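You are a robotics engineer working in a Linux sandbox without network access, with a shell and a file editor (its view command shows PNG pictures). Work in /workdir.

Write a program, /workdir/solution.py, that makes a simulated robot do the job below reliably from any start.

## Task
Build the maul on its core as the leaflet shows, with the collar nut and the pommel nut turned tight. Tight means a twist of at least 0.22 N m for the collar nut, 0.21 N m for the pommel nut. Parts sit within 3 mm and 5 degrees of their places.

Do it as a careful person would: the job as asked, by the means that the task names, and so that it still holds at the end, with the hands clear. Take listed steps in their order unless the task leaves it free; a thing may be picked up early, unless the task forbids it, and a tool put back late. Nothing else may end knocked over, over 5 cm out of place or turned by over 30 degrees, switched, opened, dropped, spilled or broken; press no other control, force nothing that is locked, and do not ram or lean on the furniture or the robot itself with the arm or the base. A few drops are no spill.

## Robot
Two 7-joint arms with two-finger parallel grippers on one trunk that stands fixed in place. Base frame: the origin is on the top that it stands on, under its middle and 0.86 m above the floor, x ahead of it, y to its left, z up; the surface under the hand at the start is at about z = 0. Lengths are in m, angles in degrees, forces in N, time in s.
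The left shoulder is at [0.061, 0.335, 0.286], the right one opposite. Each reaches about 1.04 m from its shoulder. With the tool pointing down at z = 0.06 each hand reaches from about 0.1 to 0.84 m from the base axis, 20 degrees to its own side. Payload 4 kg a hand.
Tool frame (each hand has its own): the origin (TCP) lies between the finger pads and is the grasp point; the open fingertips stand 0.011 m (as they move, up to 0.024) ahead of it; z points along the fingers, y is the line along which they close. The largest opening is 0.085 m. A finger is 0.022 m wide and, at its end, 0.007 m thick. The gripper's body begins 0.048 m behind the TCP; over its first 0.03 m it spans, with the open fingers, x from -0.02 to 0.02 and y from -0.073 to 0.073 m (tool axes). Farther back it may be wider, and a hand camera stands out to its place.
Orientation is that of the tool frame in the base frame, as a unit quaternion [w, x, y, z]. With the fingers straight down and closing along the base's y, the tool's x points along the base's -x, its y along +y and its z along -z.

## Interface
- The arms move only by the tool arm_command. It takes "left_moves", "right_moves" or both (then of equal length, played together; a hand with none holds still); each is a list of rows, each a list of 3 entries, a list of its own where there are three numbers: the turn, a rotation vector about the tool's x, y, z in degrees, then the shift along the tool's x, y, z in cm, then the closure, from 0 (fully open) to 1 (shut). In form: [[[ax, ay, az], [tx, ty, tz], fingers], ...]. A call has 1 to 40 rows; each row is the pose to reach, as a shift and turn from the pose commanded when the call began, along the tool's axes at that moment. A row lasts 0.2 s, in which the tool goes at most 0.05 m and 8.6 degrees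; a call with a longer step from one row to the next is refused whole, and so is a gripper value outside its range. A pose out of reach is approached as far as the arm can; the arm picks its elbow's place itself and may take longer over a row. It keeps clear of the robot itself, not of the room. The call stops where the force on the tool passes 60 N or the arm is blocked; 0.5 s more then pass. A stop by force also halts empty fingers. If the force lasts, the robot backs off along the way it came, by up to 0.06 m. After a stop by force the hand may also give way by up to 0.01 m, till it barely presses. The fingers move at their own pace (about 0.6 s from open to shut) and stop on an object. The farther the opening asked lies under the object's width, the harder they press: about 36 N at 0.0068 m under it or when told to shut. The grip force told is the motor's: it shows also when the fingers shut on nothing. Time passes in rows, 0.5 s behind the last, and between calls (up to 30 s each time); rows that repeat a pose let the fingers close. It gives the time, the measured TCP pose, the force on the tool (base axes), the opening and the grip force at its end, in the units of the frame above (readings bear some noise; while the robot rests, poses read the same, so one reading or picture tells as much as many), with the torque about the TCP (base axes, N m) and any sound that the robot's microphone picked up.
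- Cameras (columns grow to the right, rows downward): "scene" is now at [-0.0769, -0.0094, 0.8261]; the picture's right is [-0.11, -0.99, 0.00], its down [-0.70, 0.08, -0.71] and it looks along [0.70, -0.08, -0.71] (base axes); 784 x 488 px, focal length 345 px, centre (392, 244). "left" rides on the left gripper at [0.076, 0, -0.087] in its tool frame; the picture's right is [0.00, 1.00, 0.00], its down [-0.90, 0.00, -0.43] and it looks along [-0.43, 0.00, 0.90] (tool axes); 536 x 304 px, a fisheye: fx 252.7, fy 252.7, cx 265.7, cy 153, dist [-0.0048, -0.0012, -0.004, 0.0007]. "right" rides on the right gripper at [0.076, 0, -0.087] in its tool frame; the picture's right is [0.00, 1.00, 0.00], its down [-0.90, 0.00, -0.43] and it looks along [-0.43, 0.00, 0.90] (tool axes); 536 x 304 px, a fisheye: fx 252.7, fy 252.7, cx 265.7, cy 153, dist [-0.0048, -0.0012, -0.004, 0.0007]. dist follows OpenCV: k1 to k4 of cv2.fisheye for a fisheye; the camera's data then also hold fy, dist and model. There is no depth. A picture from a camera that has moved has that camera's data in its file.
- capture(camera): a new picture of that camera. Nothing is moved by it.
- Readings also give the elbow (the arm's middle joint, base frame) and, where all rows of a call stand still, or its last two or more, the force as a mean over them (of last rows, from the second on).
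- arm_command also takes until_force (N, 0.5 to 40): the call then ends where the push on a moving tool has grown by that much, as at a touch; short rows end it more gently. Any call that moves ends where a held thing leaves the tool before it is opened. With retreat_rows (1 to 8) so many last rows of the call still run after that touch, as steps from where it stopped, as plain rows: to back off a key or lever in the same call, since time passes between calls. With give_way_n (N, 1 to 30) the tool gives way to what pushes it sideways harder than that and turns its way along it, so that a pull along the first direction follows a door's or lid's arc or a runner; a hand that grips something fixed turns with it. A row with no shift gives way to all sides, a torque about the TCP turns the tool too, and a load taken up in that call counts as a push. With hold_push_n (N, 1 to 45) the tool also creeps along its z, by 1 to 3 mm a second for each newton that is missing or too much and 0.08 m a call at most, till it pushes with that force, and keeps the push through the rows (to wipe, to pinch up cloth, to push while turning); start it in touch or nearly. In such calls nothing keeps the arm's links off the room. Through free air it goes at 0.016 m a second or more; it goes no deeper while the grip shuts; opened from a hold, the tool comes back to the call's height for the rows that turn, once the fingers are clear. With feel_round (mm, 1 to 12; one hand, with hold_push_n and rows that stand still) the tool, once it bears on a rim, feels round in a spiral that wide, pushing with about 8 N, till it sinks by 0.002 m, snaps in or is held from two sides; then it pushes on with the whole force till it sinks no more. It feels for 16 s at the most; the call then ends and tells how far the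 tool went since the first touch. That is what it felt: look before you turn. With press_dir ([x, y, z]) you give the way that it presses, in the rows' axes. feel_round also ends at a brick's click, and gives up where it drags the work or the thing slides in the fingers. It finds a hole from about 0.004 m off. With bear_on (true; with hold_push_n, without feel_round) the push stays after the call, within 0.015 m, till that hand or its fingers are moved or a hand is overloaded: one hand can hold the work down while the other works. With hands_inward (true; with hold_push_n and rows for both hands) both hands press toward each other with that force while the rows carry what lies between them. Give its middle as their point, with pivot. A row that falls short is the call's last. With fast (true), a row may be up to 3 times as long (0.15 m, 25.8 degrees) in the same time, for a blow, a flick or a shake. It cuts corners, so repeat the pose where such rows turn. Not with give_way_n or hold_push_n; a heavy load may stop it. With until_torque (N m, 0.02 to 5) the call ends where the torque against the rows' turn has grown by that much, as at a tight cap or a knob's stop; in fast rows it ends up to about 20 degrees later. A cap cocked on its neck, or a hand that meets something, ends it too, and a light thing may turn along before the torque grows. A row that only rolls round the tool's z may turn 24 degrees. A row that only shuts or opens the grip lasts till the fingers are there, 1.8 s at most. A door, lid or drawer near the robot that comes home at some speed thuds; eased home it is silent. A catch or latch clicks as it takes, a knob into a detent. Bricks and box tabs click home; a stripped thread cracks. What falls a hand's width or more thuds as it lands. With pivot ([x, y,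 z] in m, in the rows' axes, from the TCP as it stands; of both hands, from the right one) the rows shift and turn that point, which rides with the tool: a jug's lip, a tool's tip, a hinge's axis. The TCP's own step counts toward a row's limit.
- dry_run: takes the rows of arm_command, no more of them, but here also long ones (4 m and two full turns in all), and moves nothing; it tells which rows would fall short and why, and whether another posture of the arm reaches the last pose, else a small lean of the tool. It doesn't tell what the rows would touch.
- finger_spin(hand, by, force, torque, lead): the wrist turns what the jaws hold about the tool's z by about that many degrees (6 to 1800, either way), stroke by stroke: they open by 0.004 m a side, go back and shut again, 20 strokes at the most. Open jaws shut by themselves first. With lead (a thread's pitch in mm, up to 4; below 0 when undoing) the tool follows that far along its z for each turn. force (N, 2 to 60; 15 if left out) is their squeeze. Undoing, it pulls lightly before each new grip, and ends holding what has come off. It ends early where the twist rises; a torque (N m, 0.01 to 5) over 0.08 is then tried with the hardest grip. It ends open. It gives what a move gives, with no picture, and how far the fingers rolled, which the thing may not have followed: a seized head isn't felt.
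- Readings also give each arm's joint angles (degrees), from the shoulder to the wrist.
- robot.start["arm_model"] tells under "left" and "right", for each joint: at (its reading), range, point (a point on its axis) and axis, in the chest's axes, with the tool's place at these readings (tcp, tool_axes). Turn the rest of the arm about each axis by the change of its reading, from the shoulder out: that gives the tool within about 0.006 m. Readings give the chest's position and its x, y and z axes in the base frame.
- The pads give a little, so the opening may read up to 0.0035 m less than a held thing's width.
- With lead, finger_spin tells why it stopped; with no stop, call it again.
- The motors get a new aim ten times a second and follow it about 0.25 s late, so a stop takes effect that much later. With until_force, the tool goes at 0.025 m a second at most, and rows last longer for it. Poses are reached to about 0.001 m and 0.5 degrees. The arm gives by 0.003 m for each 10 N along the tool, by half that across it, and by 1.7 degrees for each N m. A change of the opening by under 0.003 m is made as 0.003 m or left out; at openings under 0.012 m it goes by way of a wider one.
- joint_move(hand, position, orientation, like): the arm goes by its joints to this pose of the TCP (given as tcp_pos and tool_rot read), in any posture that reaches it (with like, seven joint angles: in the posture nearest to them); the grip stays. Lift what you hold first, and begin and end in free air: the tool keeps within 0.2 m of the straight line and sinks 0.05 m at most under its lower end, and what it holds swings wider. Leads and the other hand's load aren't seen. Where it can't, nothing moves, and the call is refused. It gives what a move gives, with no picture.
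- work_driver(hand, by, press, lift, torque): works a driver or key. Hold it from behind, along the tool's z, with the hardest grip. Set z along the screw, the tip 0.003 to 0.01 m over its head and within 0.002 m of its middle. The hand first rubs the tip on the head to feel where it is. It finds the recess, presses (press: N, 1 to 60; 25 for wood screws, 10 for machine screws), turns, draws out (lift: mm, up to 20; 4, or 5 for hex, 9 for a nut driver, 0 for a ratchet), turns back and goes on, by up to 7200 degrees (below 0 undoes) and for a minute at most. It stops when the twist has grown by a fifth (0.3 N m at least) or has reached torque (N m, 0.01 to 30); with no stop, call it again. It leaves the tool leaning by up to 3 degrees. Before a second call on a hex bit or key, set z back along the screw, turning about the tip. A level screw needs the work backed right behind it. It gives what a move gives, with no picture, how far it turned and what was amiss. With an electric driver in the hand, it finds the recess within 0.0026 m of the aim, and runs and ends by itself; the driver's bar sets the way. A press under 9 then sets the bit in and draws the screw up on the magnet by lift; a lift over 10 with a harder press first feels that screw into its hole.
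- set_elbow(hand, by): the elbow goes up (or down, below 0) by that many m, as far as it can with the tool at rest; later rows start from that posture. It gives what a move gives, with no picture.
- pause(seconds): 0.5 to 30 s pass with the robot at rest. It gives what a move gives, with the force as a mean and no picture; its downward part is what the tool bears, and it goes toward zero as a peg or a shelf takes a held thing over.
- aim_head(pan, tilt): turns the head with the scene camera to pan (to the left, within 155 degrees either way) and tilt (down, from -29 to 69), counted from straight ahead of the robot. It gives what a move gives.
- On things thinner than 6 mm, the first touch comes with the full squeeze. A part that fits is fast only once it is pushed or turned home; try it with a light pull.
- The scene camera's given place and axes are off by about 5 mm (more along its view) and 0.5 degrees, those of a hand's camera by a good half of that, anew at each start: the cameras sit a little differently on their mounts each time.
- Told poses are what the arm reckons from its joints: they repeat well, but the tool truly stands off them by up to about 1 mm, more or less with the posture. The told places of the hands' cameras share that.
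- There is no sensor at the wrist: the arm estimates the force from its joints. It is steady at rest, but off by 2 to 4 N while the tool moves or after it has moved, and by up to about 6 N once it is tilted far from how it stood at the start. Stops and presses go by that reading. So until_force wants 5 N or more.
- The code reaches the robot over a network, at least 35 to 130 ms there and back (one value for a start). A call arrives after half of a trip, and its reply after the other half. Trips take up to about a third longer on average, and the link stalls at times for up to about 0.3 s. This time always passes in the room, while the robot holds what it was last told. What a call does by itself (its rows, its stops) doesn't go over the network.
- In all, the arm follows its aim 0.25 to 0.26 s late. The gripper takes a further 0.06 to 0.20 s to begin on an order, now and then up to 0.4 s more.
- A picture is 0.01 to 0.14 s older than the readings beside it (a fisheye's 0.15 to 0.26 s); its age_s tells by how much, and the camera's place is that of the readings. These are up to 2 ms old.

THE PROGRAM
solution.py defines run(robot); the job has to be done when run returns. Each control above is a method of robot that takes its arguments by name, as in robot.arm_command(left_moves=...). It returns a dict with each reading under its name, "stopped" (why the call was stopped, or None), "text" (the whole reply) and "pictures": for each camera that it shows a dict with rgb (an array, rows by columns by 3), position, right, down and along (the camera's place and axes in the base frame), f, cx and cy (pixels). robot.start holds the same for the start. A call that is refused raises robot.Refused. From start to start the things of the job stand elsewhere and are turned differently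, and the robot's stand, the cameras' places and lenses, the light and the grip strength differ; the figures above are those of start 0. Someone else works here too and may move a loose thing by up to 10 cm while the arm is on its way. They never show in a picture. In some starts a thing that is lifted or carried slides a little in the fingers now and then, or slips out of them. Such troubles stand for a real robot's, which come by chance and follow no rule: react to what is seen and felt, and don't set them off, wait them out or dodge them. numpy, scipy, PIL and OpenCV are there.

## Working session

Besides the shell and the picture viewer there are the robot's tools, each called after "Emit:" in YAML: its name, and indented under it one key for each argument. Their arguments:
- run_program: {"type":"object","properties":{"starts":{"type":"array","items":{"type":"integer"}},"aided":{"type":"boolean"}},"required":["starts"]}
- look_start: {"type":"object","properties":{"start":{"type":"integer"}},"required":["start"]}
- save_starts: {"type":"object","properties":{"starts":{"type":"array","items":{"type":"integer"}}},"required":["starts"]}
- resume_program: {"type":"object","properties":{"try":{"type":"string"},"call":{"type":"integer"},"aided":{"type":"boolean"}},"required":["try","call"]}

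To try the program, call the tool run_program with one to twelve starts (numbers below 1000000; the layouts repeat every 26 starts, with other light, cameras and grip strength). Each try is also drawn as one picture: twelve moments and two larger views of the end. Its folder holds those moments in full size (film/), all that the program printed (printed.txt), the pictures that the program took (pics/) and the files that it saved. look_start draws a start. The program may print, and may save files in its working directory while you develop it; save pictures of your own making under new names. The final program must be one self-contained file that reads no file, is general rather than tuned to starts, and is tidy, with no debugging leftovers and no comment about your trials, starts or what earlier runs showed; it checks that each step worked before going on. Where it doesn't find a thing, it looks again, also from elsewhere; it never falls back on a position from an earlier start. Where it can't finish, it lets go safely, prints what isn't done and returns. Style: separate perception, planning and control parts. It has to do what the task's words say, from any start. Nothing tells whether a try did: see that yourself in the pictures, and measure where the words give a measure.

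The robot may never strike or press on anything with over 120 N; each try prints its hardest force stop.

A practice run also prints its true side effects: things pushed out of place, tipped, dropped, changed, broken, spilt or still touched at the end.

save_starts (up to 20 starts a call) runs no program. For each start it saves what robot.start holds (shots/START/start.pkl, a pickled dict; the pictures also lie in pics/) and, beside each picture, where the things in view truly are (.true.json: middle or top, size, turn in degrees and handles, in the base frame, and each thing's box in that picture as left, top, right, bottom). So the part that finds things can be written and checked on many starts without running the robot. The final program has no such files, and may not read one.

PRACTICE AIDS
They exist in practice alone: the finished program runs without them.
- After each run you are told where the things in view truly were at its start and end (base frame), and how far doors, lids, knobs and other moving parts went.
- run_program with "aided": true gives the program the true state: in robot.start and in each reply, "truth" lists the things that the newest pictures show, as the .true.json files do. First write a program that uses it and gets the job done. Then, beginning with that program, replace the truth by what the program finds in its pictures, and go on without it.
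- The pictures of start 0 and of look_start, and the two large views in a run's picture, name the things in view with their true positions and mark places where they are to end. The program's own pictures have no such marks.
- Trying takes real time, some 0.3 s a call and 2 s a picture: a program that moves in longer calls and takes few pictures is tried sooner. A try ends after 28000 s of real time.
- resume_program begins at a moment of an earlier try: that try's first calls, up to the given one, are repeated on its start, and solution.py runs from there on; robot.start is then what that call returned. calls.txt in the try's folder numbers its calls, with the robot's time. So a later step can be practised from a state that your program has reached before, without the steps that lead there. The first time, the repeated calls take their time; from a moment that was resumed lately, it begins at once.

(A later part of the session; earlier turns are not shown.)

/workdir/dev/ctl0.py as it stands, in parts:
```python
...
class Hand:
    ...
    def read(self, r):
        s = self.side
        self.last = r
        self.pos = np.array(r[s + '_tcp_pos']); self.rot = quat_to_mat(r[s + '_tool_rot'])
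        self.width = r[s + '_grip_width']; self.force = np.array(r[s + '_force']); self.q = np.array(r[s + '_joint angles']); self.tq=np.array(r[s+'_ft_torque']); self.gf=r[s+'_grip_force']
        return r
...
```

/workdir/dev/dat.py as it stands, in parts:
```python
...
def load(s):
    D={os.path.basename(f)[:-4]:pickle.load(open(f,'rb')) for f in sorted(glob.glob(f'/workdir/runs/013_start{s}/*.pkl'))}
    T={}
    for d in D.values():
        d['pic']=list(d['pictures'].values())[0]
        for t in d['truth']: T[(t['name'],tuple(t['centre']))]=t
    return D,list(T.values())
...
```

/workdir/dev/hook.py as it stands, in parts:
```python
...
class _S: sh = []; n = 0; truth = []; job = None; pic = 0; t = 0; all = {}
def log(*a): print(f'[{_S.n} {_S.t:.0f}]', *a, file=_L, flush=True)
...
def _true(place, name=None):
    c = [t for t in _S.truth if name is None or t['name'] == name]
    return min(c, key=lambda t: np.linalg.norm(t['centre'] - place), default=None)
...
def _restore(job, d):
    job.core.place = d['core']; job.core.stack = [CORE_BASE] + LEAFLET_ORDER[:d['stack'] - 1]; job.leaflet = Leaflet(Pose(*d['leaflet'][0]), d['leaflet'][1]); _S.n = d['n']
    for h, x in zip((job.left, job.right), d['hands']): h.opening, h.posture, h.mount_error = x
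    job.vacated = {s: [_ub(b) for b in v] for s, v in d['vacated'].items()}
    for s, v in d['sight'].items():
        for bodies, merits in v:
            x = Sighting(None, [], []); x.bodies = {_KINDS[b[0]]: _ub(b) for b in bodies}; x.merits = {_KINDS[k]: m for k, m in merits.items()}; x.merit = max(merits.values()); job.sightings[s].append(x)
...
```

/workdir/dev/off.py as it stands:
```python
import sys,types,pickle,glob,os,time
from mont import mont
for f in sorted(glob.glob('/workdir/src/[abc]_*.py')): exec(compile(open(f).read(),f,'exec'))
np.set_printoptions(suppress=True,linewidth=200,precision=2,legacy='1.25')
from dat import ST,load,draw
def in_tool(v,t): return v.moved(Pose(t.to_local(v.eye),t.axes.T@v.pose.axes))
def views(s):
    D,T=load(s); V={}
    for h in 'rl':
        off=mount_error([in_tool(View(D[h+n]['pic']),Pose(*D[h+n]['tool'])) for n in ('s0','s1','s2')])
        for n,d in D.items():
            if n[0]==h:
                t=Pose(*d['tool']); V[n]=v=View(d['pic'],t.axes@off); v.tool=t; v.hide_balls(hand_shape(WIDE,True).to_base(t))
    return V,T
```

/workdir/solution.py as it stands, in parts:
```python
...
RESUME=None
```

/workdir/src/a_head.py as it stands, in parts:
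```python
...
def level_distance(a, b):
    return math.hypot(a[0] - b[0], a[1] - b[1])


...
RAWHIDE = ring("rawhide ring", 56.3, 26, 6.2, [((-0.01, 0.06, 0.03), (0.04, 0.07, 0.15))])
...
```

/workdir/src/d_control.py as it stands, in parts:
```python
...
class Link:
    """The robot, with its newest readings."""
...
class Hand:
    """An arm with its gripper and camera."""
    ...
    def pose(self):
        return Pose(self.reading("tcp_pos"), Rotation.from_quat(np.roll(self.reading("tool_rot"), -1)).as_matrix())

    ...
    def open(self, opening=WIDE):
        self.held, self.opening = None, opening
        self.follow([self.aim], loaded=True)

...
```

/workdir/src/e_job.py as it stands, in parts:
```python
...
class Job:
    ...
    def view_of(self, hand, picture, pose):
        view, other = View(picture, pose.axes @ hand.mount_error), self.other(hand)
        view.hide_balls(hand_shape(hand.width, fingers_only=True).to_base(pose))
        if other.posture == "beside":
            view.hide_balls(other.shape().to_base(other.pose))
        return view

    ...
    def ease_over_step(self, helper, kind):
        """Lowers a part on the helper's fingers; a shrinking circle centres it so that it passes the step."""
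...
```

```bash
cd /workdir; cat src/b_perception.py
```

```text
# ======================================================================================
# Perception
# ======================================================================================

CELL = 0.0015
BENCH = np.stack(np.meshgrid(np.arange(0.33, 0.96, CELL), np.arange(-0.62, 0.58, CELL), indexing="ij"), -1)
COARSE_TO_FINE = (3, 3, 2, 2, 1, 1, 1, 0, 0, 0, 0, 0)
CHANCE = 0.25  # the share of an outline that clutter alone may match
FIXED = 1e-6


def sample(image, pixels):
    pixels = np.asarray(pixels, np.float32)
    found = cv2.remap(image, pixels.reshape(-1, pixels.shape[-2], 2), None, cv2.INTER_LINEAR)
    return found.reshape(pixels.shape[:-1] + image.shape[2:])


def chroma(rgb):
    """Red over green, green over blue and green itself, as logarithms."""
    red, green, blue = np.moveaxis(np.log(np.asarray(rgb, float) + 4), -1, 0)
    return np.stack([red - green, green - blue, green], -1)


def edge_field(rgb, clear):
    """Edges as vectors at twice their normal's angle: about 1 long on any distinct edge, 0 off it."""
    lab = cv2.cvtColor(rgb.astype(np.float32) / 255, cv2.COLOR_RGB2Lab)
    lab = cv2.GaussianBlur(lab * np.float32([1, 1.5, 1.5]), (0, 0), 0.8)
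    field = (((cv2.Scharr(lab, -1, 1, 0) + 1j * cv2.Scharr(lab, -1, 0, 1)) / 32) ** 2).sum(-1)
    field *= clear / (cv2.dilate(abs(field), np.ones((3, 3))) + 9 * np.median(abs(field[clear > 0])) + 1e-6)
    return np.dstack([field.real, field.imag])


class View:
    """A picture of a fisheye hand camera, with the camera's pose."""

    def __init__(self, picture, shift=0.0):
        self.rgb = np.asarray(picture["rgb"])
        axes = Rotation.from_matrix(np.column_stack([picture[k] for k in ("right", "down", "along")]))
        self.pose = Pose(np.array(picture["position"], float) + shift, axes.as_matrix())
        self.focal = np.array([picture["f"], picture["fy"]])
        self.centre = np.array([picture["cx"], picture["cy"]])
        self.bend = np.r_[1, picture["dist"]][::-1]
        self.clear = np.ones(self.rgb.shape[:2], np.float32)
        self._edges = {}
        self._bench = None

    @property
    def eye(self):
        return self.pose.place

    def project(self, points):
        local = self.pose.to_local(points)
        across = np.maximum(np.hypot(local[..., 0], local[..., 1]), 1e-12)
        angle = np.arctan2(across, local[..., 2])
        scale = angle * np.polyval(self.bend, angle ** 2) / across
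        return local[..., :2] * scale[..., None] * self.focal + self.centre

    def moved(self, pose):
        """The same picture as if taken from another pose."""
        view = object.__new__(View)
        view.__dict__.update(self.__dict__, pose=pose)
        return view

    def seen_from(self, frame):
        return self.moved(Pose(frame.to_local(self.eye), frame.axes.T @ self.pose.axes))

    def hide(self, points):
        """Leaves out of all matching what the hull of these points covers."""
        cv2.fillConvexPoly(self.clear, cv2.convexHull(np.int32(np.round(self.project(points)))), 0)
        self._edges.clear()

    def hide_balls(self, balls):
        for centre, radius in zip(*balls):
            if unit(self.pose.to_local(centre))[2] > 0.3:
                self.hide(centre + circle(radius) @ leaning(unit(self.eye - centre)).T)

    def shows(self, point, radius=0.015):
        return sample(self.clear, self.project(point + circle(radius))).min() > 0.99

    def edges(self, blur):
        if blur not in self._edges:
            self._edges[blur] = (cv2.GaussianBlur(self.edges(0), (0, 0), blur) * math.hypot(1, blur) if blur
                                 else edge_field(self.rgb, self.clear))
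        return self._edges[blur]

    def from_above(self, z):
        """The picture laid out over the bench at height z, and where that is valid."""
        pixels = self.project(np.dstack([BENCH, np.full(BENCH.shape[:2], z)]))
        return sample(self.rgb, pixels), sample(self.clear, pixels) > 0.99

    def colour(self, rgb):
        """Chroma relative to the wooden bench, which takes out exposure and colour cast."""
        if self._bench is None:
            plan, valid = self.from_above(0.0)
            shades = chroma(plan[valid & (abs(BENCH - [0.66, 0]) < [0.21, 0.53]).all(-1)])
            self._bench = np.median(shades[shades[:, 2] >= np.percentile(shades[:, 2], 60)], 0)
        return chroma(rgb) - self._bench


def along_loop(loop, eye):
    """Points and tangents along a closed line, about three pixels apart."""
    loop = np.vstack([loop, loop[:1]])
    run = np.r_[0, np.cumsum(np.linalg.norm(np.diff(unit(loop - eye), axis=0), axis=1))]
    at = np.interp(np.linspace(0, run[-1], int(run[-1] / 0.012) + 4, endpoint=False), run, np.arange(len(run)))
    step = np.diff(loop, axis=0)[at.astype(int)]
    return loop[at.astype(int)] + step * (at % 1)[:, None], unit(step)


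def outline(body, eye):
    """Points and tangents of the edges that a body shows: its silhouette, top rim and bore."""
    kind, frame = body.kind, Pose(body.place, leaning(body.axis))
    eye = frame.to_local(eye)
    seen = (eye - kind.skin) @ leaning(unit(eye))
    hull = cv2.convexHull(np.float32(1000 * seen[:, :2] / seen[:, 2:]), returnPoints=False).ravel()
    points, tangents = along_loop(kind.skin[hull], eye)
    if kind.rims and unit(eye - UP * kind.height / 2)[2] > 0.2:
        on_top = eye + (points - eye) * (kind.height / 2 - eye[2]) / (points[:, 2:] - eye[2])
        apart = np.hypot(on_top[:, 0], on_top[:, 1]) > kind.rims[0][0, 0] + 0.01 * np.linalg.norm(eye)
        curves = [(points[apart], tangents[apart])] + [along_loop(rim, eye) for rim in kind.rims]
        points, tangents = (np.vstack(part) for part in zip(*curves))
    return frame.to_base(points), tangents @ frame.axes.T


def match(edges, views, place, axis, changes, blur):
    """How many outline points lie on picture edges after each small change, and how many are in sight.

    A change is a shift along x, y, z and a turn about x and y.
    """
    matched, in_sight = 0.0, 0.0
    for view in views:
        points, tangents = edges(place, axis, view.eye)
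        ways = ([tangents] + [np.broadcast_to(way, points.shape) for way in np.eye(3)]
                + [np.cross(way, points - place) for way in np.eye(3)[:2]])
        pixels = view.project(points)
        slopes = (view.project(points + 1e-5 * np.array(ways)) - pixels) / 1e-5
        twice = 2 * np.arctan2(slopes[0, :, 0], -slopes[0, :, 1])
        found = sample(view.edges(blur), pixels + np.tensordot(changes, slopes[1:], 1))
        matched = matched + found.reshape(len(changes), -1) @ np.column_stack([np.cos(twice), np.sin(twice)]).ravel()
        in_sight += sample(view.clear, pixels).sum()
    return matched, in_sight


class Fit(NamedTuple):
    place: np.ndarray
    axis: np.ndarray
    share: float  # of the outline that lies on picture edges
    evidence: float  # outline points matched beyond chance


def fit(edges, views, place, axis, shift, tilt, blurs=COARSE_TO_FINE):
    """Lays an outline onto the pictures' edges by a narrowing search round a guess.

    edges(place, axis, eye) gives the outline; shift and tilt tell how uncertain the guess is.
    """
    def changed(change):
        return place + change[:3], Rotation.from_rotvec([change[3], change[4], 0]).apply(axis)

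    random = np.random.default_rng(0)
    spread = np.r_[np.broadcast_to(shift, 3), np.radians([tilt, tilt])]
    mean, cloud = np.zeros(5), np.eye(5)
    for blur in blurs:
        steps = random.standard_normal((150, 5)) @ np.linalg.cholesky(cloud).T
        steps = np.vstack([steps, -steps])
        matched, _ = match(edges, views, *changed(mean * spread), steps * spread, blur)
        best = steps[np.argsort(0.5 * ((mean + steps) ** 2).sum(1) - matched)[:24]]
        mean, cloud = mean + best.mean(0), 0.15 * cloud + 0.85 * best.T @ best / len(best)
    found = changed(mean * spread)
    matched, in_sight = match(edges, views, *found, np.zeros((1, 5)), 0)
    return Fit(*found, matched[0] / max(in_sight, 15), matched[0] - CHANCE * in_sight)


def fit_body(body, views, shift, tilt=FIXED, blurs=COARSE_TO_FINE):
    return fit(lambda place, axis, eye: outline(Body(body.kind, place, axis), eye),
               views, body.place, body.axis, shift, tilt, blurs)


def fit_upright(bodies, views, shift):
    """Fits upright bodies as one; the fit's place is how far they are off."""
    def edges(offset, _, eye):
        curves = [outline(Body(body.kind, body.place + offset, UP), eye) for body in bodies]
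        return [np.vstack(part) for part in zip(*curves)]

    return fit(edges, views, np.zeros(3), UP, shift, FIXED)


def mount_error(views):
    """How far a camera sits off its told place, from views in the tool frame of its open fingers."""
    ends = np.vstack([PAD_EDGES, PAD_EDGES * [1, -1, 1]])
    points = np.linspace(ends[:, 0], ends[:, 1], 10).reshape(-1, 3)
    tangents = np.tile(unit(ends[:, 1] - ends[:, 0]), (10, 1))
    found = fit(lambda place, *_: (place + points, tangents), views, np.zeros(3), UP, 0.004, FIXED,
                (5, 5) + COARSE_TO_FINE)
    return -found.place


def round_spots(views, z, radii):
    """Places at height z where a circle of one of these radii shows, the clearest first."""
    row, column = np.mgrid[-24:25, -24:25]
    kernels = []
    for radius in [0.0056, *radii]:
        band = np.exp(-0.5 * (np.hypot(row, column) - radius / CELL) ** 2)
        kernels.append(band * np.exp(2j * np.arctan2(row, column)) / band.sum())
    peaks = []
    for view in views:
        plan, valid = view.from_above(z)
        field = edge_field(plan, valid & (np.linalg.norm(BENCH - view.eye[:2], axis=-1) < 0.9 * (view.eye[2] - z)))
        bore, *rims = [cv2.filter2D(field[..., 0], -1, k.real) + cv2.filter2D(field[..., 1], -1, k.imag)
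                       for k in kernels]
        roundness = np.max(rims, 0) + 0.5 * np.maximum(bore, 0)
        peak = (roundness == ndimage.maximum_filter(roundness, 15)) & (roundness > 0.28)
        peaks += zip(roundness[peak], BENCH[peak])
    spots = []
    for _, spot in sorted(peaks, key=lambda peak: -peak[0]):
        if all(level_distance(spot, other) > 0.01 for other in spots):
            spots.append(at_height(spot, z))
    return spots


def colour_misfit(body, views):
    """By how many spreads the colour of the body's top is off its kind's."""
    points = body.place + circle(0.01, body.kind.height / 2) @ leaning(body.axis).T
    shades = [np.median(view.colour(sample(view.rgb, view.project(points))), 0) for view in views]
    return np.mean([min(6, *(np.linalg.norm((shade - mean) / spread) for mean, spread in body.kind.colours))
                    for shade in shades])


class Sighting:
    """Something loose near a spot: how it lies, and how well it fits, if taken for each kind."""

    def __init__(self, spot, kinds, views):
        self.bodies, self.merits, fits = {}, {}, {}
        for kind in dict.fromkeys(kinds):
            guess = Body.standing(kind, spot, BOARD_TOP - 0.0015)
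            if views and colour_misfit(guess, views) < 5.5:
                found = fit_body(guess, views, 0.003, 12)
                if found.share > CHANCE:
                    fits[kind], self.bodies[kind] = found, Body(kind, found.place, found.axis)
        for kind, found in fits.items():
            best = max(fits.values(), key=lambda other: other.evidence)
            self.merits[kind] = (best.share * found.evidence / best.evidence
                                 - 0.02 * colour_misfit(self.bodies[kind], views) ** 2)
        self.merit = max(self.merits.values(), default=0.0)

    @property
    def body(self):
        return self.bodies[max(self.merits, key=self.merits.get)]


def find_loose(views, kinds, is_free):
    """Sightings of parts of these kinds, at the spots that is_free allows."""
    spots = filter(is_free, round_spots(views, 0.02, (0.014, 0.016, 0.018, 0.025, 0.027, 0.029)))
    sightings = [Sighting(spot, kinds, [v for v in views if unit(v.eye - spot)[2] > 0.7 and v.shows(spot)])
                 for spot in spots]
    kept = []
    for new in sorted(sightings, key=lambda sighting: -sighting.merit):
        if new.merit > CHANCE and all(old.body.distance(new.body.place) > 0.008 for old in kept):
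            kept.append(new)
    return kept


def likeliest(kind, sightings, missing):
    """The clearest sighting that goes to this kind when all missing parts are shared out, or None."""
    merits = np.array([[max(s.merits.get(k, 0), 0) for s in sightings] for k in missing])
    pairs = [(merits[row, column], column) for row, column in zip(*linear_sum_assignment(-merits))
             if missing[row] is kind and merits[row, column] > max(0.2, 0.7 * sightings[column].merit)]
    return sightings[max(pairs)[1]] if pairs else None


def landmarks(core, place):
    """What tells the core from afar: its uppermost wide disc and its rod."""
    *stacked, rod = core.bodies(place)
    return [[body for body in stacked if body.kind.radius > 0.025][-1], rod]


def find_core(views, core):
    """Where the core stands, or None."""
    disc = landmarks(core, np.zeros(3))[0]
    spots = round_spots(views, disc.place[2] + disc.kind.height / 2, (disc.kind.radius,))
    fits = [(fit_upright(landmarks(core, spot), views, (0.003, 0.003, 0.001)), spot) for spot in spots]
    fits = [(found.evidence, spot + found.place) for found, spot in fits if found.share > CHANCE + 0.05]
    return max(fits, key=lambda pair: pair[0])[1] if fits else None


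class Leaflet(NamedTuple):
    """The sheet that leans toward the robot: x points ahead from the middle of its foot, y along it."""
    foot: Pose
    half_width: float

    def covers(self, point):
        x, y, _ = self.foot.to_local(point)
        return x < 0 and abs(y) < self.half_width - x

    def distance(self, points):
        local, slope = self.foot.to_local(points), np.array([-math.sin(SHEET_LEAN), 0, math.cos(SHEET_LEAN)])
        nearest = np.clip(local @ slope, 0, SHEET_LENGTH)[..., None] * slope
        nearest[..., 1] = np.clip(local[..., 1], -self.half_width, self.half_width)
        return np.linalg.norm(local - nearest, axis=-1)


def find_leaflet(views):
    """The leaflet, from the straight far border of its grey paper, or None."""
    paper = np.zeros(BENCH.shape[:2], bool)
    for view in views:
        plan, valid = view.from_above(0.0)
        grey = (abs(view.colour(cv2.medianBlur(plan, 7)) - [-0.13, -0.24, 0.0]) < [0.07, 0.1, 0.35]).all(-1)
        paper |= ndimage.binary_opening(grey & valid, np.ones((9, 31)))
    paper &= (abs(BENCH) < [0.62, 0.48]).all(-1)
    points = BENCH[ndimage.binary_propagation(paper & (BENCH[..., 0] < 0.38), mask=paper)]
    if len(points) < 1000:
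        return None
    borders = []
    for axes in map(about_up, range(-35, 36)):
        local = points @ axes[:2, :2]
        far = np.percentile(local[:, 0], 99.5)
        borders.append((local[local[:, 0] > far - 0.012, 1], far, axes))
    along, far, axes = max(borders, key=lambda border: len(border[0]))
    middle, half = (along.max() + along.min()) / 2, (along.max() - along.min()) / 2
    return Leaflet(Pose(axes @ [far, middle, 0], axes), max(half, SHEET_WIDTH - half))
```

```bash
cd /workdir; cat src/c_planning.py; cat dev/hook.py; cat dev/lv.py dev/mk.py dev/rep.py
```

```text
# ======================================================================================
# Planning
# ======================================================================================

LEFT, RIGHT = 1, -1
WRIST_BEHIND = 0.31
REACH = 0.705  # from the shoulder to the wrist
POSTURES = {"above": [0, 20, 0, 80, 0, 60, 0], "beside": [-35, 45, -25, 100, 100, -75, -40]}


def shoulder(side):
    return np.array([0.061, 0.335 * side, 0.286])


def wrist_offset(side, pose):
    return pose.to_base([0, 0, -WRIST_BEHIND]) - shoulder(side)


def in_reach(side, pose):
    return 0.3 < np.linalg.norm(wrist_offset(side, pose)) <= REACH


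def pulled_in(side, pose):
    """The pose, shifted level toward the shoulder as far as the reach demands."""
    offset = wrist_offset(side, pose)
    excess = math.hypot(*offset[:2]) - math.sqrt(REACH ** 2 - offset[2] ** 2)
    return pose.shifted(-max(excess, 0) * unit(at_height(offset, 0)))


def heading_to(side, point):
    x, y, _ = point - shoulder(side)
    return math.degrees(math.atan2(y, x))


def rest_pose(side, posture):
    if posture == "above":
        return Pose(np.array([0.5, 0.35 * side, 0.36]), tool_axes(0, 20))
    return Pose(np.array([0.6, 0.3 * side, 0.32]), tool_axes(-78 * side, 80))


def side_pose(side, point, ahead, pitch=90):
    """A hand that comes from its own side, with point that far ahead of the TCP."""
    return Pose.placing([0, 0, ahead], point, tool_axes(-85 * side, pitch))


def clearance(shape, poses, obstacles):
    """The least gap between a hand at these poses and the obstacles; the fingers may be near the bench."""
    centres = np.array([pose.to_base(shape.centres) for pose in poses])
    gaps = [np.where(shape.radii > 0.015, centres[..., 2] - BOARD_TOP, 1.0)]
    return (np.min(gaps + [thing.distance(centres) for thing in obstacles], 0) - shape.radii).min()


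def plan_route(side, start, goal, shape, obstacles):
    """Steps to the goal: straight if that is clear, else over or round what is in the way."""
    ways = [[start, goal]]
    for z, aside in itertools.product((0.12, 0.31), (0, 0.12)):
        out, back = (pulled_in(side, pose.shifted([0, aside * side, max(z - pose.place[2], 0)]))
                     for pose in (start, goal))
        ways += [[start, out, goal], [start, back, goal], [start, out, back, goal]]
    enough = min(0.018, clearance(shape, [start, goal], obstacles)) - 0.002

    def steps(way, shift):
        return [step for a, b in zip(way, way[1:]) for step in a.steps_to(b, shift)]

    def worth(way):
        fine = steps(way, 0.015)
        return min(clearance(shape, fine, obstacles), enough), -len(fine)

    return steps(max(ways, key=worth), 0.04)


def plan_survey(side, round_number):
    """High viewpoints over a hand's half of the bench, other ones in each round."""
    dx, dy = [(0, 0), (0.03, -0.08), (-0.05, 0.08)][round_number % 3]
    return [pulled_in(side, Pose(np.array([x + dx, (y + dy) * side - 0.03, 0.3]), tool_axes(0, 25)))
            for x, y in ((0.56, 0.35), (0.67, 0.22), (0.55, 0.1))]


def plan_close_views(side, point, obstacles):
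    """Two low viewpoints that see a point on the bench from directions far apart."""
    found = []
    for turn, pitch, back, across in itertools.product((0, -35, 35), (25, 40), (0.025, 0.07, 0.11),
                                                       (-0.1, -0.05, 0, 0.05, 0.1)):
        heading = heading_to(side, point) + turn
        eye = at_height(point, 0.195) + about_up(heading) @ [-back, across, 0]
        pose = Pose.placing([0.076, 0, -0.087], eye, tool_axes(heading, pitch))
        off_middle = math.degrees(math.atan2(back, 0.18)) - (pitch - 25)
        if 5 < off_middle < 23 and in_reach(side, pose) and clearance(hand_shape(WIDE), [pose], obstacles) > 0.015:
            found.append((eye, pose, abs(turn) / 1500 + (pitch - 25) / 1500 + back / 5))
    pairs = [(min(level_distance(a[0], b[0]), 0.2) - a[2] - b[2], a[1], b[1])
             for a, b in itertools.combinations(found, 2)]
    return list(max(pairs, key=lambda pair: pair[0])[1:]) if pairs else []


def support_height(part, points):
    """The height of what lies under points near a part; a tilted part leans on a board's edge."""
    tilt = math.acos(min(part.axis[2], 1))
    if tilt < math.radians(9):
        return np.full(len(points), BOARD_TOP if part.foot[2] > 0.003 else 0.0)
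    edge = (BOARD_TOP - part.kind.radius * math.sin(tilt)) / math.tan(tilt)
    return np.where((part.foot - points) @ unit(at_height(part.axis, 0)) > edge - 0.002, BOARD_TOP, 0.0)


def upright_pose(held, foot, heading):
    """The hand's pose in which the part that it holds stands upright on foot."""
    axes = tool_axes(heading, math.degrees(math.atan2(held.axis[0], -held.axis[2])))
    return Pose.placing(held.foot, foot, leaning(axes @ held.axis).T @ axes)


def mounting_heading(side, held, core):
    """The heading, as near to facing the other hand as the reach allows, to put a part on the rod."""
    return next((-side * heading for heading in range(70, 25, -5)
                 if in_reach(side, upright_pose(held, core.at(ROD_TIP + 0.015), -side * heading))), None)


class Grasp(NamedTuple):
    pose: Pose
    opening: float


def plan_grasp(side, part, core, obstacles, shunned=()):
    """A grasp across the part's wall, from which it can go onto the rod, or None."""
    kind, options = part.kind, []
    opening = kind.width + 0.014
    shape = hand_shape(opening)
    corners = np.array([(x, sign * (width / 2 + out), fingertip(width)) for x in (-PAD_HALF, PAD_HALF)
                        for sign in (-1, 1) for out in (0, PAD_THICKNESS) for width in (opening, kind.width)])
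    for turn, pitch in itertools.product(range(-100, 101, 10), range(10, 51, 5)):
        heading = turn - 20 * side
        pad_end = [-0.006 * min(pitch / 25, 1), 0, fingertip(kind.width)]
        pose = Pose.placing(pad_end, part.foot, leaning(part.axis) @ tool_axes(heading, pitch))
        tips = pose.to_base(corners)
        raised = max((support_height(part, tips) - tips[:, 2]).max() / part.axis[2] + min(kind.wall / 8, 0.002), 0)
        pose = pose.shifted(part.axis * raised)
        poses = [pose.shifted(part.axis * out) for out in (0, 0.015, 0.03, kind.height + 0.025)]
        if not all(in_reach(side, p) for p in poses) or mounting_heading(side, part.to_local(pose), core) is None:
            continue
        gap, overlap = clearance(shape, poses, obstacles), kind.wall - raised
        if gap > 0 and overlap > 0.001:
            cost = (abs(pitch - 13) / 20 + abs(heading - heading_to(side, part.place)) / 150
                    + 300 * max(0.007 - gap, 0) + 0.012 / overlap
                    + sum(np.linalg.norm(pose.turn_to(other)) < 25 for other in shunned))
            options.append((cost, Grasp(pose, opening)))
    return min(options, key=lambda option: option[0])[1] if options else None


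def orbit(pose, centre, angle):
    """The pose, turned about the upright line through centre."""
    return Pose(centre + about_up(angle) @ (pose.place - centre), about_up(angle) @ pose.axes)


def plan_sweep(side, pose, centre, shape, obstacles):
    """How far a hand can orbit from this pose: (clockwise as a negative angle, anticlockwise)."""
    def free(angle):
        turned = orbit(pose, centre, angle)
        return abs(angle) <= 70 and in_reach(side, turned) and clearance(shape, [turned], obstacles) > 0.012

    return [max(itertools.takewhile(free, itertools.count(step, step)), key=abs, default=0) for step in (-2, 2)]




# ---------------- DEV HOOKS
import pickle, time, base64, traceback, sys, zlib
np.set_printoptions(suppress=True, linewidth=220, precision=2)
_L = open('log.txt', 'w')
class _S: sh = []; n = 0; truth = []; job = None; pic = 0; t = 0; all = {}
def log(*a): print(f'[{_S.n} {_S.t:.0f}]', *a, file=_L, flush=True)
_print = print
def _true(place, name=None):
    c = [t for t in _S.truth if name is None or t['name'] == name]
    return min(c, key=lambda t: np.linalg.norm(t['centre'] - place), default=None)
def _cmp(b):
    t = _true(b.place, b.kind.name); tl = math.degrees(math.acos(min(1, b.axis[2])))
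    return f"{b.kind.name} {b.place*1e3} tilt {tl:.1f}" + (f" ERR {(b.place - t['centre'])*1e3} ttilt {t['tilt']}" if t else '')
_call = Link.call
def call(self, control, **k):
    r = _call(self, control, **k); _S.n += 1; _S.t = self.readings['time']
    if r.get('truth'): _S.truth = r['truth']
    ex = [l for l in r['text'].split('\n') if not l.startswith(('time', 'left_', 'right_', 'chest', 'head p', 'left joints', 'right joints'))]
    if ex and control not in ('capture', 'pause'): log('   *', control, [x for x in k if 'moves' in x or 'until' in x], ' | '.join(ex).replace("the force on the tool changed by as much as was asked; the commanded pose now lies on the row's line, as far along as the tool got", 'TOUCH')[:200])
    return r
Link.call = call
def wrap(owner, name, after=None, before=None):
    f = getattr(owner, name) if owner else globals()[name]
    def g(*a, **k):
        if before: before(*a, **k)
        r = f(*a, **k)
        if after: after(r, *a, **k)
        return r
    setattr(owner, name, g) if owner else globals().__setitem__(name, g)
def _view(v, job, hand, picture, pose):
    _S.pic += 1; v.id = _S.pic
    who = [f.name for f in traceback.extract_stack() if f.name not in ('g', 'look', '_view', '<listcomp>')][-2:]
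    o = job.other(hand)
    d = dict(pic=picture, tool=tuple(pose), mount=hand.mount_error, width=hand.width, truth=_S.truth, who=who, side=hand.side, clear=np.packbits(v.clear > 0), n=_S.n,
             other=(tuple(o.pose), o.width, o.posture), core=job.core.place, stack=len(job.core.stack), held=[h.held and (h.held.kind.name, h.held.place, h.held.axis) for h in (hand, o)])
    pickle.dump(d, open(f'v{_S.pic:03d}.pkl', 'wb'))
wrap(Job, 'view_of', _view)
def _fit(r, body, views, *a, **k):
    who = sys._getframe(2).f_code.co_name
    if who == 'height_on_rod': _S.sh.append(r.share)
    if who in ('pick', 'locate_held', 'screw_home', 'locate_nut'): log(' ', who, [getattr(v, 'id', 0) for v in views], f'{r.share:.2f}', _cmp(Body(body.kind, r.place, r.axis)), 'moved', (r.place - body.place) * 1e3)
wrap(None, 'fit_body', _fit)
def _fu(r, bodies, views, *a):
    who = sys._getframe(2).f_code.co_name; t = _true(np.zeros(3), 'maul core')
    if who in ('locate_tip', 'side_view'): log(' ', who, [getattr(v, 'id', 0) for v in views], f'{r.share:.2f}', r.place * 1e3, 'ERR', t and (bodies[-1].place + r.place - t['centre'])[:2] * 1e3, t and t['tilt'])
wrap(None, 'fit_upright', _fu)
def _pg(r, side, part, *a):
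    if r:
        h = part.to_local(r.pose); log('  grasp pitch', round(math.degrees(math.atan2(h.axis[0], -h.axis[2]))), 'head', round(math.degrees(math.atan2(r.pose.axes[1, 0], r.pose.axes[0, 0]))), 'foot', h.foot * 1e3)
wrap(None, 'plan_grasp', _pg)
wrap(Job, 'inspect', lambda r, *a: log('  inspect', [v.id for v in r[1]], _cmp(r[0])))
wrap(Hand, 'feel', lambda r, h, pose, **k: log('  feel', h.name, r, 'off', (h.pose.place - pose.place) * 1e3, 'F', h.reading('force'), h.held and _cmp(h.held.to_base(h.pose))))
wrap(Hand, 'shut_on', lambda r, h, kind: log('  shut', h.name, r, h.width, h.reading('grip_force'), 'q', h.reading('joint angles').round()))
def _hr(r, job, w, kind):
    t = _true(job.core.at(job.core.top + 0.03), kind.name); log('  height', r and round(r * 1e3, 1), 'seat', round(job.core.top * 1e3), 'true', t and (t['foot_top_z'], t['tilt'], (t['centre'] - job.core.place)[:2] * 1e3), 'view', w.id, 'shares', np.array(_S.sh[:2]+[max(_S.sh[2:],default=0)])); _S.sh=[]
wrap(Job, 'height_on_rod', _hr)
def _tw(r, g):
    j = _S.job; o = j.other(g.hand); n = _true(j.core.at(.2), j.core.missing[0].name); c = _true(j.core.at(.2), 'maul core')
    log(f"  twist {r:.2f} T {g.torque - g.hand.reading('ft_torque')[2]:.2f} give {-(g.pose.axes @ g.pose.turn_to(g.hand.pose))[2]:.2f} turner T {o.reading('ft_torque')[2]:.2f} give {(o.aim.axes @ o.aim.turn_to(o.pose))[2]:.2f} w {o.width}", o.reading('force'), n and c and f"rel {(n['yaw'] - c['yaw']) % 360} core {c['yaw']} {c['tilt']} z {n['foot_top_z'][0]} {n['tilt']}")
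wrap(TwistGauge, 'twist', _tw)
_KINDS = {k.name: k for k in LEAFLET_ORDER + [CORE_BASE]}
def _pb(b): return (b.kind.name, b.place, b.axis)
def _ub(t): return Body(_KINDS[t[0]], t[1], t[2])
def _state(job):
    return dict(n=_S.n, core=job.core.place, stack=len(job.core.stack), leaflet=(tuple(job.leaflet.foot), job.leaflet.half_width),
        hands=[(h.opening, h.posture, h.mount_error) for h in (job.left, job.right)], vacated={s: [_pb(b) for b in v] for s, v in job.vacated.items()},
        sight={s: [([_pb(b) for b in x.bodies.values()], {k.name: m for k, m in x.merits.items()}) for x in v] for s, v in job.sightings.items()})
def _restore(job, d):
    job.core.place = d['core']; job.core.stack = [CORE_BASE] + LEAFLET_ORDER[:d['stack'] - 1]; job.leaflet = Leaflet(Pose(*d['leaflet'][0]), d['leaflet'][1]); _S.n = d['n']
    for h, x in zip((job.left, job.right), d['hands']): h.opening, h.posture, h.mount_error = x
    job.vacated = {s: [_ub(b) for b in v] for s, v in d['vacated'].items()}
    for s, v in d['sight'].items():
        for bodies, merits in v:
            x = Sighting(None, [], []); x.bodies = {_KINDS[b[0]]: _ub(b) for b in bodies}; x.merits = {_KINDS[k]: m for k, m in merits.items()}; x.merit = max(merits.values()); job.sightings[s].append(x)
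_S.step = 0
def stepper(name):
    f = getattr(Job, name)
    def g(job, *a):
        _S.job = job; _S.step += 1
        if RESUME and _S.step < RESUME['step']: return
        if RESUME and _S.step == RESUME['step']: _restore(job, RESUME)
        if _S.step > STOP: raise Setback('dev stop')
        if _S.step > 1: pickle.dump(dict(_state(job), step=_S.step), open(f'state{_S.step:02d}.pkl', 'wb'))
        log('STEP', _S.step, name, a and a[1].name, time.strftime('%H:%M:%S'))
        return f(job, *a)
    setattr(Job, name, g)
for _n in ('get_ready', 'mount', 'screw_home'): stepper(_n)
def print(*a, **k):
    _print(*a, **k)
    if not k: log('PRINT', *a)
_run = run
def run(robot):
    try: _run(robot)
    except Exception: log('CRASH', traceback.format_exc()); _print('CRASH')
    log('END', time.strftime('%H:%M:%S'))
from off import *
KINDS={k.name:k for k in LEAFLET_ORDER}
def lv(run,n):
    d=pickle.load(open(f'/workdir/runs/{run}/v{n:03d}.pkl' if isinstance(n,int) else n,'rb')); t=Pose(*d['tool'])
    v=View(d['pic'],t.axes@d['mount']); v.hide_balls(hand_shape(d['width'],True).to_base(t)) 
    v.clear=np.unpackbits(d['clear']).reshape(v.clear.shape).astype(np.float32); v.d=d; v.tool=t
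    v.core=Core(); v.core.place=d['core']; v.core.stack+=LEAFLET_ORDER[:d['stack']-1]
    v.held=[h and Body(KINDS[h[0]],h[1],h[2]).to_base(p) for h,p in zip(d['held'],(t,Pose(*d['other'][0])))]
    return v
if __name__=='__main__':
    ims=[]; run=sys.argv[1]
    for a in sys.argv[2:]:
        if '_' in a: run=a; continue
        v=lv(run,int(a)); p=v.rgb[...,::-1].copy(); p[cv2.morphologyEx(v.clear,cv2.MORPH_GRADIENT,np.ones((2,2)))>0]=(255,0,255)
        cv2.putText(p,f"{run} {a} {v.d['who'][-1]}",(3,14),0,0.5,(0,255,255),1); ims.append(p)
    mont(ims,min(3,len(ims)) if len(ims)!=4 else 2)
"""mk.py [final | STOP [try step]]"""
import sys,glob,pickle,base64
s=''.join(open(f).read() for f in sorted(glob.glob('/workdir/src/[a-e]_*.py')))
a=sys.argv[1:]
if a[:1]!=['final']:
    s+=open('/workdir/dev/hook.py').read()+f"STOP={a[0] if a else 99}\nRESUME=None\n"
    if len(a)>2:
        b=open(f'/workdir/runs/{a[1]}/state{int(a[2]):02d}.pkl','rb').read(); print('resume at call',pickle.loads(b)['n'])
        s+=f"RESUME=pickle.loads(base64.b64decode({base64.b64encode(b)!r}))\n"
    if len(a) in (2,4): s+=open(a[-1]).read()
compile(s,'s','exec'); open('/workdir/solution.py','w').write(s)
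def rep(f,*pairs):
    f='/workdir/src/'+[x for x in __import__('os').listdir('/workdir/src') if x.startswith(f)][0]; s=open(f).read()
    for a,b in zip(pairs[::2],pairs[1::2]):
        assert s.count(a)==1,(s.count(a),a)
        s=s.replace(a,b)
    open(f,'w').write(s)
```

```bash
cd /workdir; head -60 runs/015_start1/log.txt | cut -c1-230; ls runs/015_start1 | head -20; ls runs/015_start1/film
```

```text
[0 0] STEP 1 get_ready () 03:45:26
[24 38] STEP 2 mount rawhide ring 03:46:13
[34 67]   inspect [7, 8] rawhide ring [ 713.21 -209.28   21.29] tilt 1.3 ERR [-0.79 -1.28  0.29] ttilt 0
[34 67]   grasp pitch 15 head 10 foot [-4.68 -0.   24.18]
[37 71]   pick [9] 0.84 rawhide ring [ 713.58 -209.21   21.52] tilt 0.7 ERR [-0.42 -1.21  0.52] ttilt 0 moved [0.37 0.07 0.23]
[37 71]   pick [7, 8, 9] 0.71 rawhide ring [ 713.34 -209.21   21.  ] tilt 0.5 ERR [-0.66 -1.21  0.  ] ttilt 0 moved [ 0.13  0.07 -0.29]
[37 71]   grasp pitch 15 head 10 foot [-4.68 -0.   24.16]
[40 78]   feel right False off [-0.06 -0.11  0.27] F [ 1.  -1.3  2.3] None
[41 80]   shut right True 0.0552 28.5 q [12. 54.  3. 76. -4. 34.  3.]
[44 82]   locate_held [10] 0.63 rawhide ring [ 713.32 -208.81   81.08] tilt 0.9 ERR [-0.68 -0.81  0.08] ttilt 0 moved [-0.25  0.17 -0.22]
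[50 87]   locate_tip [11, 12] 0.64 [-0.46 -0.88  0.19] ERR [ 0.26 -1.47] 0
[53 90]   side_view [13] 0.53 [ 0.77  0.   -0.77] ERR [ 1.03 -1.47] 0
[55 91]   locate_held [13, 14] 0.42 rawhide ring [586.55 -58.55 269.69] tilt 1.2 ERR [ 0.55 -0.55  0.69] ttilt 1 moved [-0.12  0.69  0.59]
[58 96]   feel right False off [-0.41 -0.19 -0.05] F [-0.9 -2.9 -0.9] rawhide ring [585.82 -59.68 247.94] tilt 0.1 ERR [-0.18 -0.68 -0.06] ttilt 1
[59 98]   feel right False off [ 1.09 -0.09  0.15] F [-0.4 -2.4  0. ] rawhide ring [587.32 -59.58 227.14] tilt 0.1 ERR [ 0.32 -0.58  0.14] ttilt 1
[71 117]   height 198.7 seat 10 true ([-0.007, 0.064], 96, array([-11.26,  18.47])) view 15 shares [0.06 0.06 0.38]
[71 117] PRINT hangs
[71 117] STEP 3 mount rawhide ring 03:48:05
[79 126]   inspect [16, 17] rawhide ring [ 627.95 -180.27   21.15] tilt 1.3 ERR [-0.05 -0.27  0.15] ttilt 0
[79 126]   grasp pitch 15 head 20 foot [-4.64 -0.   24.02]
[82 130]   pick [18] 0.80 rawhide ring [ 628.11 -180.44   21.38] tilt 1.3 ERR [ 0.11 -0.44  0.38] ttilt 0 moved [ 0.15 -0.17  0.23]
[82 130]   pick [16, 17, 18] 0.69 rawhide ring [ 627.99 -180.34   21.1 ] tilt 0.4 ERR [-0.01 -0.34  0.1 ] ttilt 0 moved [ 0.03 -0.07 -0.05]
[82 130]   grasp pitch 15 head 20 foot [-4.64  0.   24.02]
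[85 138]   feel right False off [-0.09 -0.01 -0.09] F [ 0.3 -0.6  1.5] None
[86 140]   shut right True 0.0557 28.6 q [ 9. 47. -8. 94. 10. 24. -2.]
[89 142]   locate_held [19] 0.63 rawhide ring [ 628.12 -179.77   80.87] tilt 1.5 ERR [ 0.12 -0.77 -0.13] ttilt 0 moved [ 0.3   0.25 -0.33]
[95 147]   locate_tip [20, 21] 0.19 [-5.49 -0.39 -0.02] ERR [78.78 46.14] 96
[95 147] PRINT rawhide ring: the rod isn't where it was
[97 154]    * arm_command ['right_moves', 'until_force'] stopped in row 24 (right hand): TOUCH
[97 154]   feel right True off [-0.64 -0.49 10.12] F [ 0.2 -1.3  2.1] rawhide ring [ 627.33 -180.79   21.12] tilt 0.2 ERR [-0.67 -0.79  0.12] ttilt 0
[117 180]   inspect [25, 26] rawhide ring [ 756.75 -300.34   19.46] tilt 13.1 ERR [-0.25 -1.34 -0.54] ttilt 15
[117 180]   grasp pitch 20 head -10 foot [-6.24 -0.   24.09]
[120 183]   pick [27] 0.78 rawhide ring [ 756.54 -300.08   18.73] tilt 14.2 ERR [-0.46 -1.08 -1.27] ttilt 15 moved [-0.21  0.26 -0.73]
[120 183]   pick [25, 26, 27] 0.66 rawhide ring [ 756.82 -300.35   19.22] tilt 13.2 ERR [-0.18 -1.35 -0.78] ttilt 15 moved [ 0.07 -0.01 -0.24]
[120 183]   grasp pitch 20 head -10 foot [-6.36 -0.   24.41]
[123 190]   feel right False off [-0.09 -0.31 -0.36] F [0.2 0.2 0.9] None
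[124 192]   shut right True 0.0547 28.8 q [  2.  64.  -4.  51.   7.  59. -17.]
[127 194]   locate_held [28] 0.59 rawhide ring [ 757.46 -300.84   80.36] tilt 13.5 ERR [ 0.46 -0.84  0.36] ttilt 14 moved [1.36 0.13 0.83]
[133 200]   locate_tip [29, 30] 0.12 [0.96 0.43 0.09] ERR [125.55 -75.6 ] 96
[133 200] PRINT rawhide ring: the rod isn't where it was
[135 206]    * arm_command ['right_moves', 'until_force'] stopped in row 10 (right hand): TOUCH
[135 206]   feel right True off [ 0.33  0.46 36.86] F [ 0.7 -1.1  2.5] rawhide ring [ 628.37 -179.85   47.88] tilt 0.4 ERR [ 0.37 -0.85  0.88] ttilt 0
[149 225] PRINT rawhide ring: no rawhide ring is where one was expected
[161 241] PRINT rawhide ring: no rawhide ring is where one was expected
[173 256] PRINT rawhide ring: no rawhide ring is where one was expected
[173 256] PRINT Stopped: the rawhide ring couldn't be put on. Not done: rawhide ring, rawhide ring, head washer, collar nut, yellow grip ring, red grip ring, blue grip ring, green grip ring, pink grip ring, green grip ring, blue g
[175 260] END 03:50:37
calls.txt
film
film.png
log.txt
pics
printed.txt
solution.py
state02.pkl
state03.pkl
v001.pkl
v002.pkl
v003.pkl
v004.pkl
v005.pkl
v006.pkl
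v007.pkl
v008.pkl
v009.pkl
v010.pkl
v011.pkl
00_0s.png
01_22s.png
02_48s.png
03_63s.png
04_84s.png
05_102s.png
06_123s.png
07_146s.png
08_172s.png
09_192s.png
10_229s.png
11_260s.png
```

```bash
cd /workdir; sed -n 55,73p runs/015_start1/calls.txt | cut -c1-260; cd dev; python3 lv.py 015_start1 13 14 15 20
```

```text
55 90.7 s capture
56 92.1 s arm_command
57 92.8 s arm_command
58 95.8 s arm_command
59 97.5 s arm_command
60 98.9 s arm_command
61 99.8 s arm_command
62 100.8 s arm_command
63 102.5 s arm_command
64 110.0 s arm_command
65 111.5 s arm_command
66 112.5 s arm_command
67 113.8 s arm_command
68 114.9 s arm_command
69 115.8 s arm_command
70 116.9 s pause
71 116.9 s capture
72 118.3 s arm_command
73 119.4 s arm_command
```

View /workdir/dev/m.png

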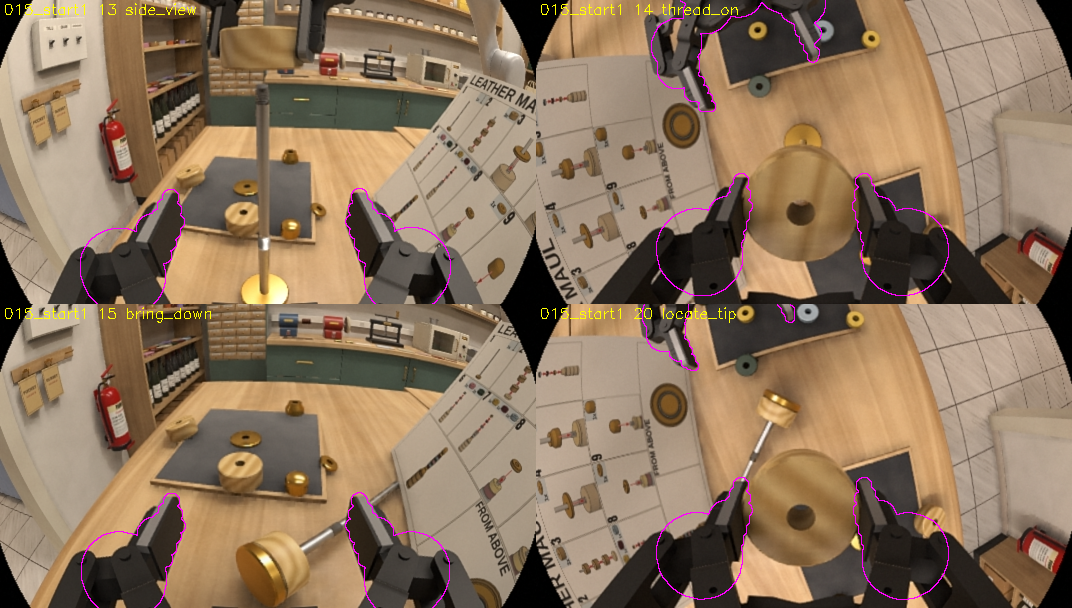

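View /workdir/runs/015_start1/film/05_102s.png

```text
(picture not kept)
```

```bash
cd /workdir/dev; python3 - <<'E'
s=open('hook.py').read()
s=s.replace("    return r\nLink.call = call","""    c = _true(np.zeros(3), 'maul core') if r.get('truth') else None
    if c and (_S.verbose or 2 <= c['tilt'] < 60):
        near = [f"{t['name']} {np.array(t['centre'])*1e3} {t['tilt']}" for t in _S.truth if t is not c and level_distance(t['centre'], c['centre']) < 0.03][-2:]
        log('   CORE', control, np.array(c['centre']) * 1e3, 'tilt', c['tilt'], near if _S.verbose else '')
    return r
Link.call = call""").replace("class _S: sh","class _S: verbose = 0; sh")
open('hook.py','w').write(s)
E
cat > x1.py <<'E'
def run(robot):
    job = Job(robot); _S.job = job; _restore(job, RESUME); _S.n = 62; _S.verbose = 1
    job.core.place = pickle.loads(base64.b64decode(CP))
    h = job.left; h.posture = 'beside'; h.opening = 0.023
    f0 = Hand.follow
    def f(self, steps, *a, **k):
        r = f0(self, steps, *a, **k); log('    tcp', self.pose.place * 1e3, self.width); job.view_of(self, robot.capture(camera='left')['pictures']['left'], self.pose); return r
    Hand.follow = f
    job.ease_over_step(h, RAWHIDE)
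E
python3 - <<'E'
import pickle,base64
d=pickle.load(open('/workdir/runs/015_start1/v014.pkl','rb'))
open('/workdir/dev/x1.py','a').write(f"CP={base64.b64encode(pickle.dumps(d['core']))!r}\n")
E
python3 mk.py 99 015_start1 2 x1.py
```

```text
resume at call 24
```

Emit:
resume_program:
  try: "015_start1"
  call: 62
  aided: true

```text
start 1: the program ran to its end; ended at 116 s after 14 calls; force stops 0; side effects: none; picture: runs/016_start1/film.png
truly, at the start (base frame, m): maul core middle [0.586, -0.058, 0.122], turned 65.0 degrees; rawhide ring middle [0.628, -0.18, 0.021], turned -105.0 degrees; rawhide ring middle [0.757, -0.299, 0.02], turned -140.0 degrees; rawhide ring middle [0.714, -0.208, 0.021], turned 0.0 degrees; head washer middle [0.638, -0.282, 0.011], turned 99.0 degrees; yellow grip ring middle [0.582, 0.128, 0.014], turned 74.0 degrees; red grip ring middle [0.764, 0.163, 0.011], turned 172.0 degrees; blue grip ring middle [0.59, 0.196, 0.014], turned -38.0 degrees; green grip ring middle [0.555, 0.045, 0.011], turned 120.0 degrees; pink grip ring middle [0.64, 0.264, 0.014], turned -139.0 degrees; green grip ring middle [0.527, 0.198, 0.014], turned 52.0 degrees; blue grip ring middle [0.674, 0.092, 0.014], turned 120.0 degrees; red grip ring middle [0.752, 0.298, 0.014], turned -92.0 degrees; yellow grip ring middle [0.74, 0.058, 0.014], turned 125.0 degrees; pommel washer middle [0.509, -0.225, 0.009], turned -108.0 degrees; collar nut middle [0.556, -0.404, 0.02], turned -114.0 degrees
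truly, at the end (base frame, m): maul core middle [0.591, -0.054, 0.122], turned 62.0 degrees; rawhide ring middle [0.628, -0.18, 0.021], turned -105.0 degrees; rawhide ring middle [0.757, -0.299, 0.02], turned -140.0 degrees; rawhide ring middle [0.59, -0.055, 0.023], turned 51.0 degrees; head washer middle [0.638, -0.282, 0.011], turned 99.0 degrees; yellow grip ring middle [0.582, 0.128, 0.014], turned 74.0 degrees; red grip ring middle [0.764, 0.163, 0.011], turned 172.0 degrees; blue grip ring middle [0.59, 0.196, 0.014], turned -38.0 degrees; green grip ring middle [0.555, 0.045, 0.011], turned 120.0 degrees; pink grip ring middle [0.64, 0.264, 0.014], turned -139.0 degrees; green grip ring middle [0.527, 0.198, 0.014], turned 52.0 degrees; blue grip ring middle [0.674, 0.092, 0.014], turned 120.0 degrees; red grip ring middle [0.752, 0.298, 0.014], turned -92.0 degrees; yellow grip ring middle [0.74, 0.058, 0.014], turned 125.0 degrees; pommel washer middle [0.509, -0.225, 0.009], turned -108.0 degrees; collar nut middle [0.556, -0.404, 0.02], turned -114.0 degrees
```

```bash
cd /workdir; grep -v capture runs/016_start1/log.txt | cut -c1-200; cd dev; python3 lv.py 016_start1 1 2 3 4 5 6
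```

```text
[63 102]    CORE arm_command [586. -58. 122.] tilt 0 ['rawhide ring [586. -59. 126.] 0']
[63 102]     tcp [584.7 -44.9 101.3] 0.0228
[64 110]    CORE arm_command [586. -58. 122.] tilt 0 ['rawhide ring [586. -59. 125.] 0']
[64 110]     tcp [585.1 -45.2 100.8] 0.0228
[65 112]    CORE arm_command [586. -58. 122.] tilt 0 ['rawhide ring [586. -59. 112.] 0']
[65 112]     tcp [585.  -44.9  87.7] 0.0228
[66 113]    CORE arm_command [587. -58. 122.] tilt 0 ['rawhide ring [587. -58.  97.] 5']
[66 113]     tcp [585.2 -45.2  71.9] 0.0228
[67 114]    CORE arm_command [591. -54. 122.] tilt 0 ['rawhide ring [590. -55.  23.] 0']
[67 114]     tcp [585.2 -44.9  73.8] 0.0692
[68 115]    CORE arm_command [591. -54. 122.] tilt 0 ['rawhide ring [590. -55.  23.] 0']
[68 115]     tcp [580.9   0.  122.7] 0.0692
[69 116]    CORE arm_command [591. -54. 122.] tilt 0 ['rawhide ring [590. -55.  23.] 0']
[69 116]     tcp [580.8  -0.3 122.5] 0.0851
```

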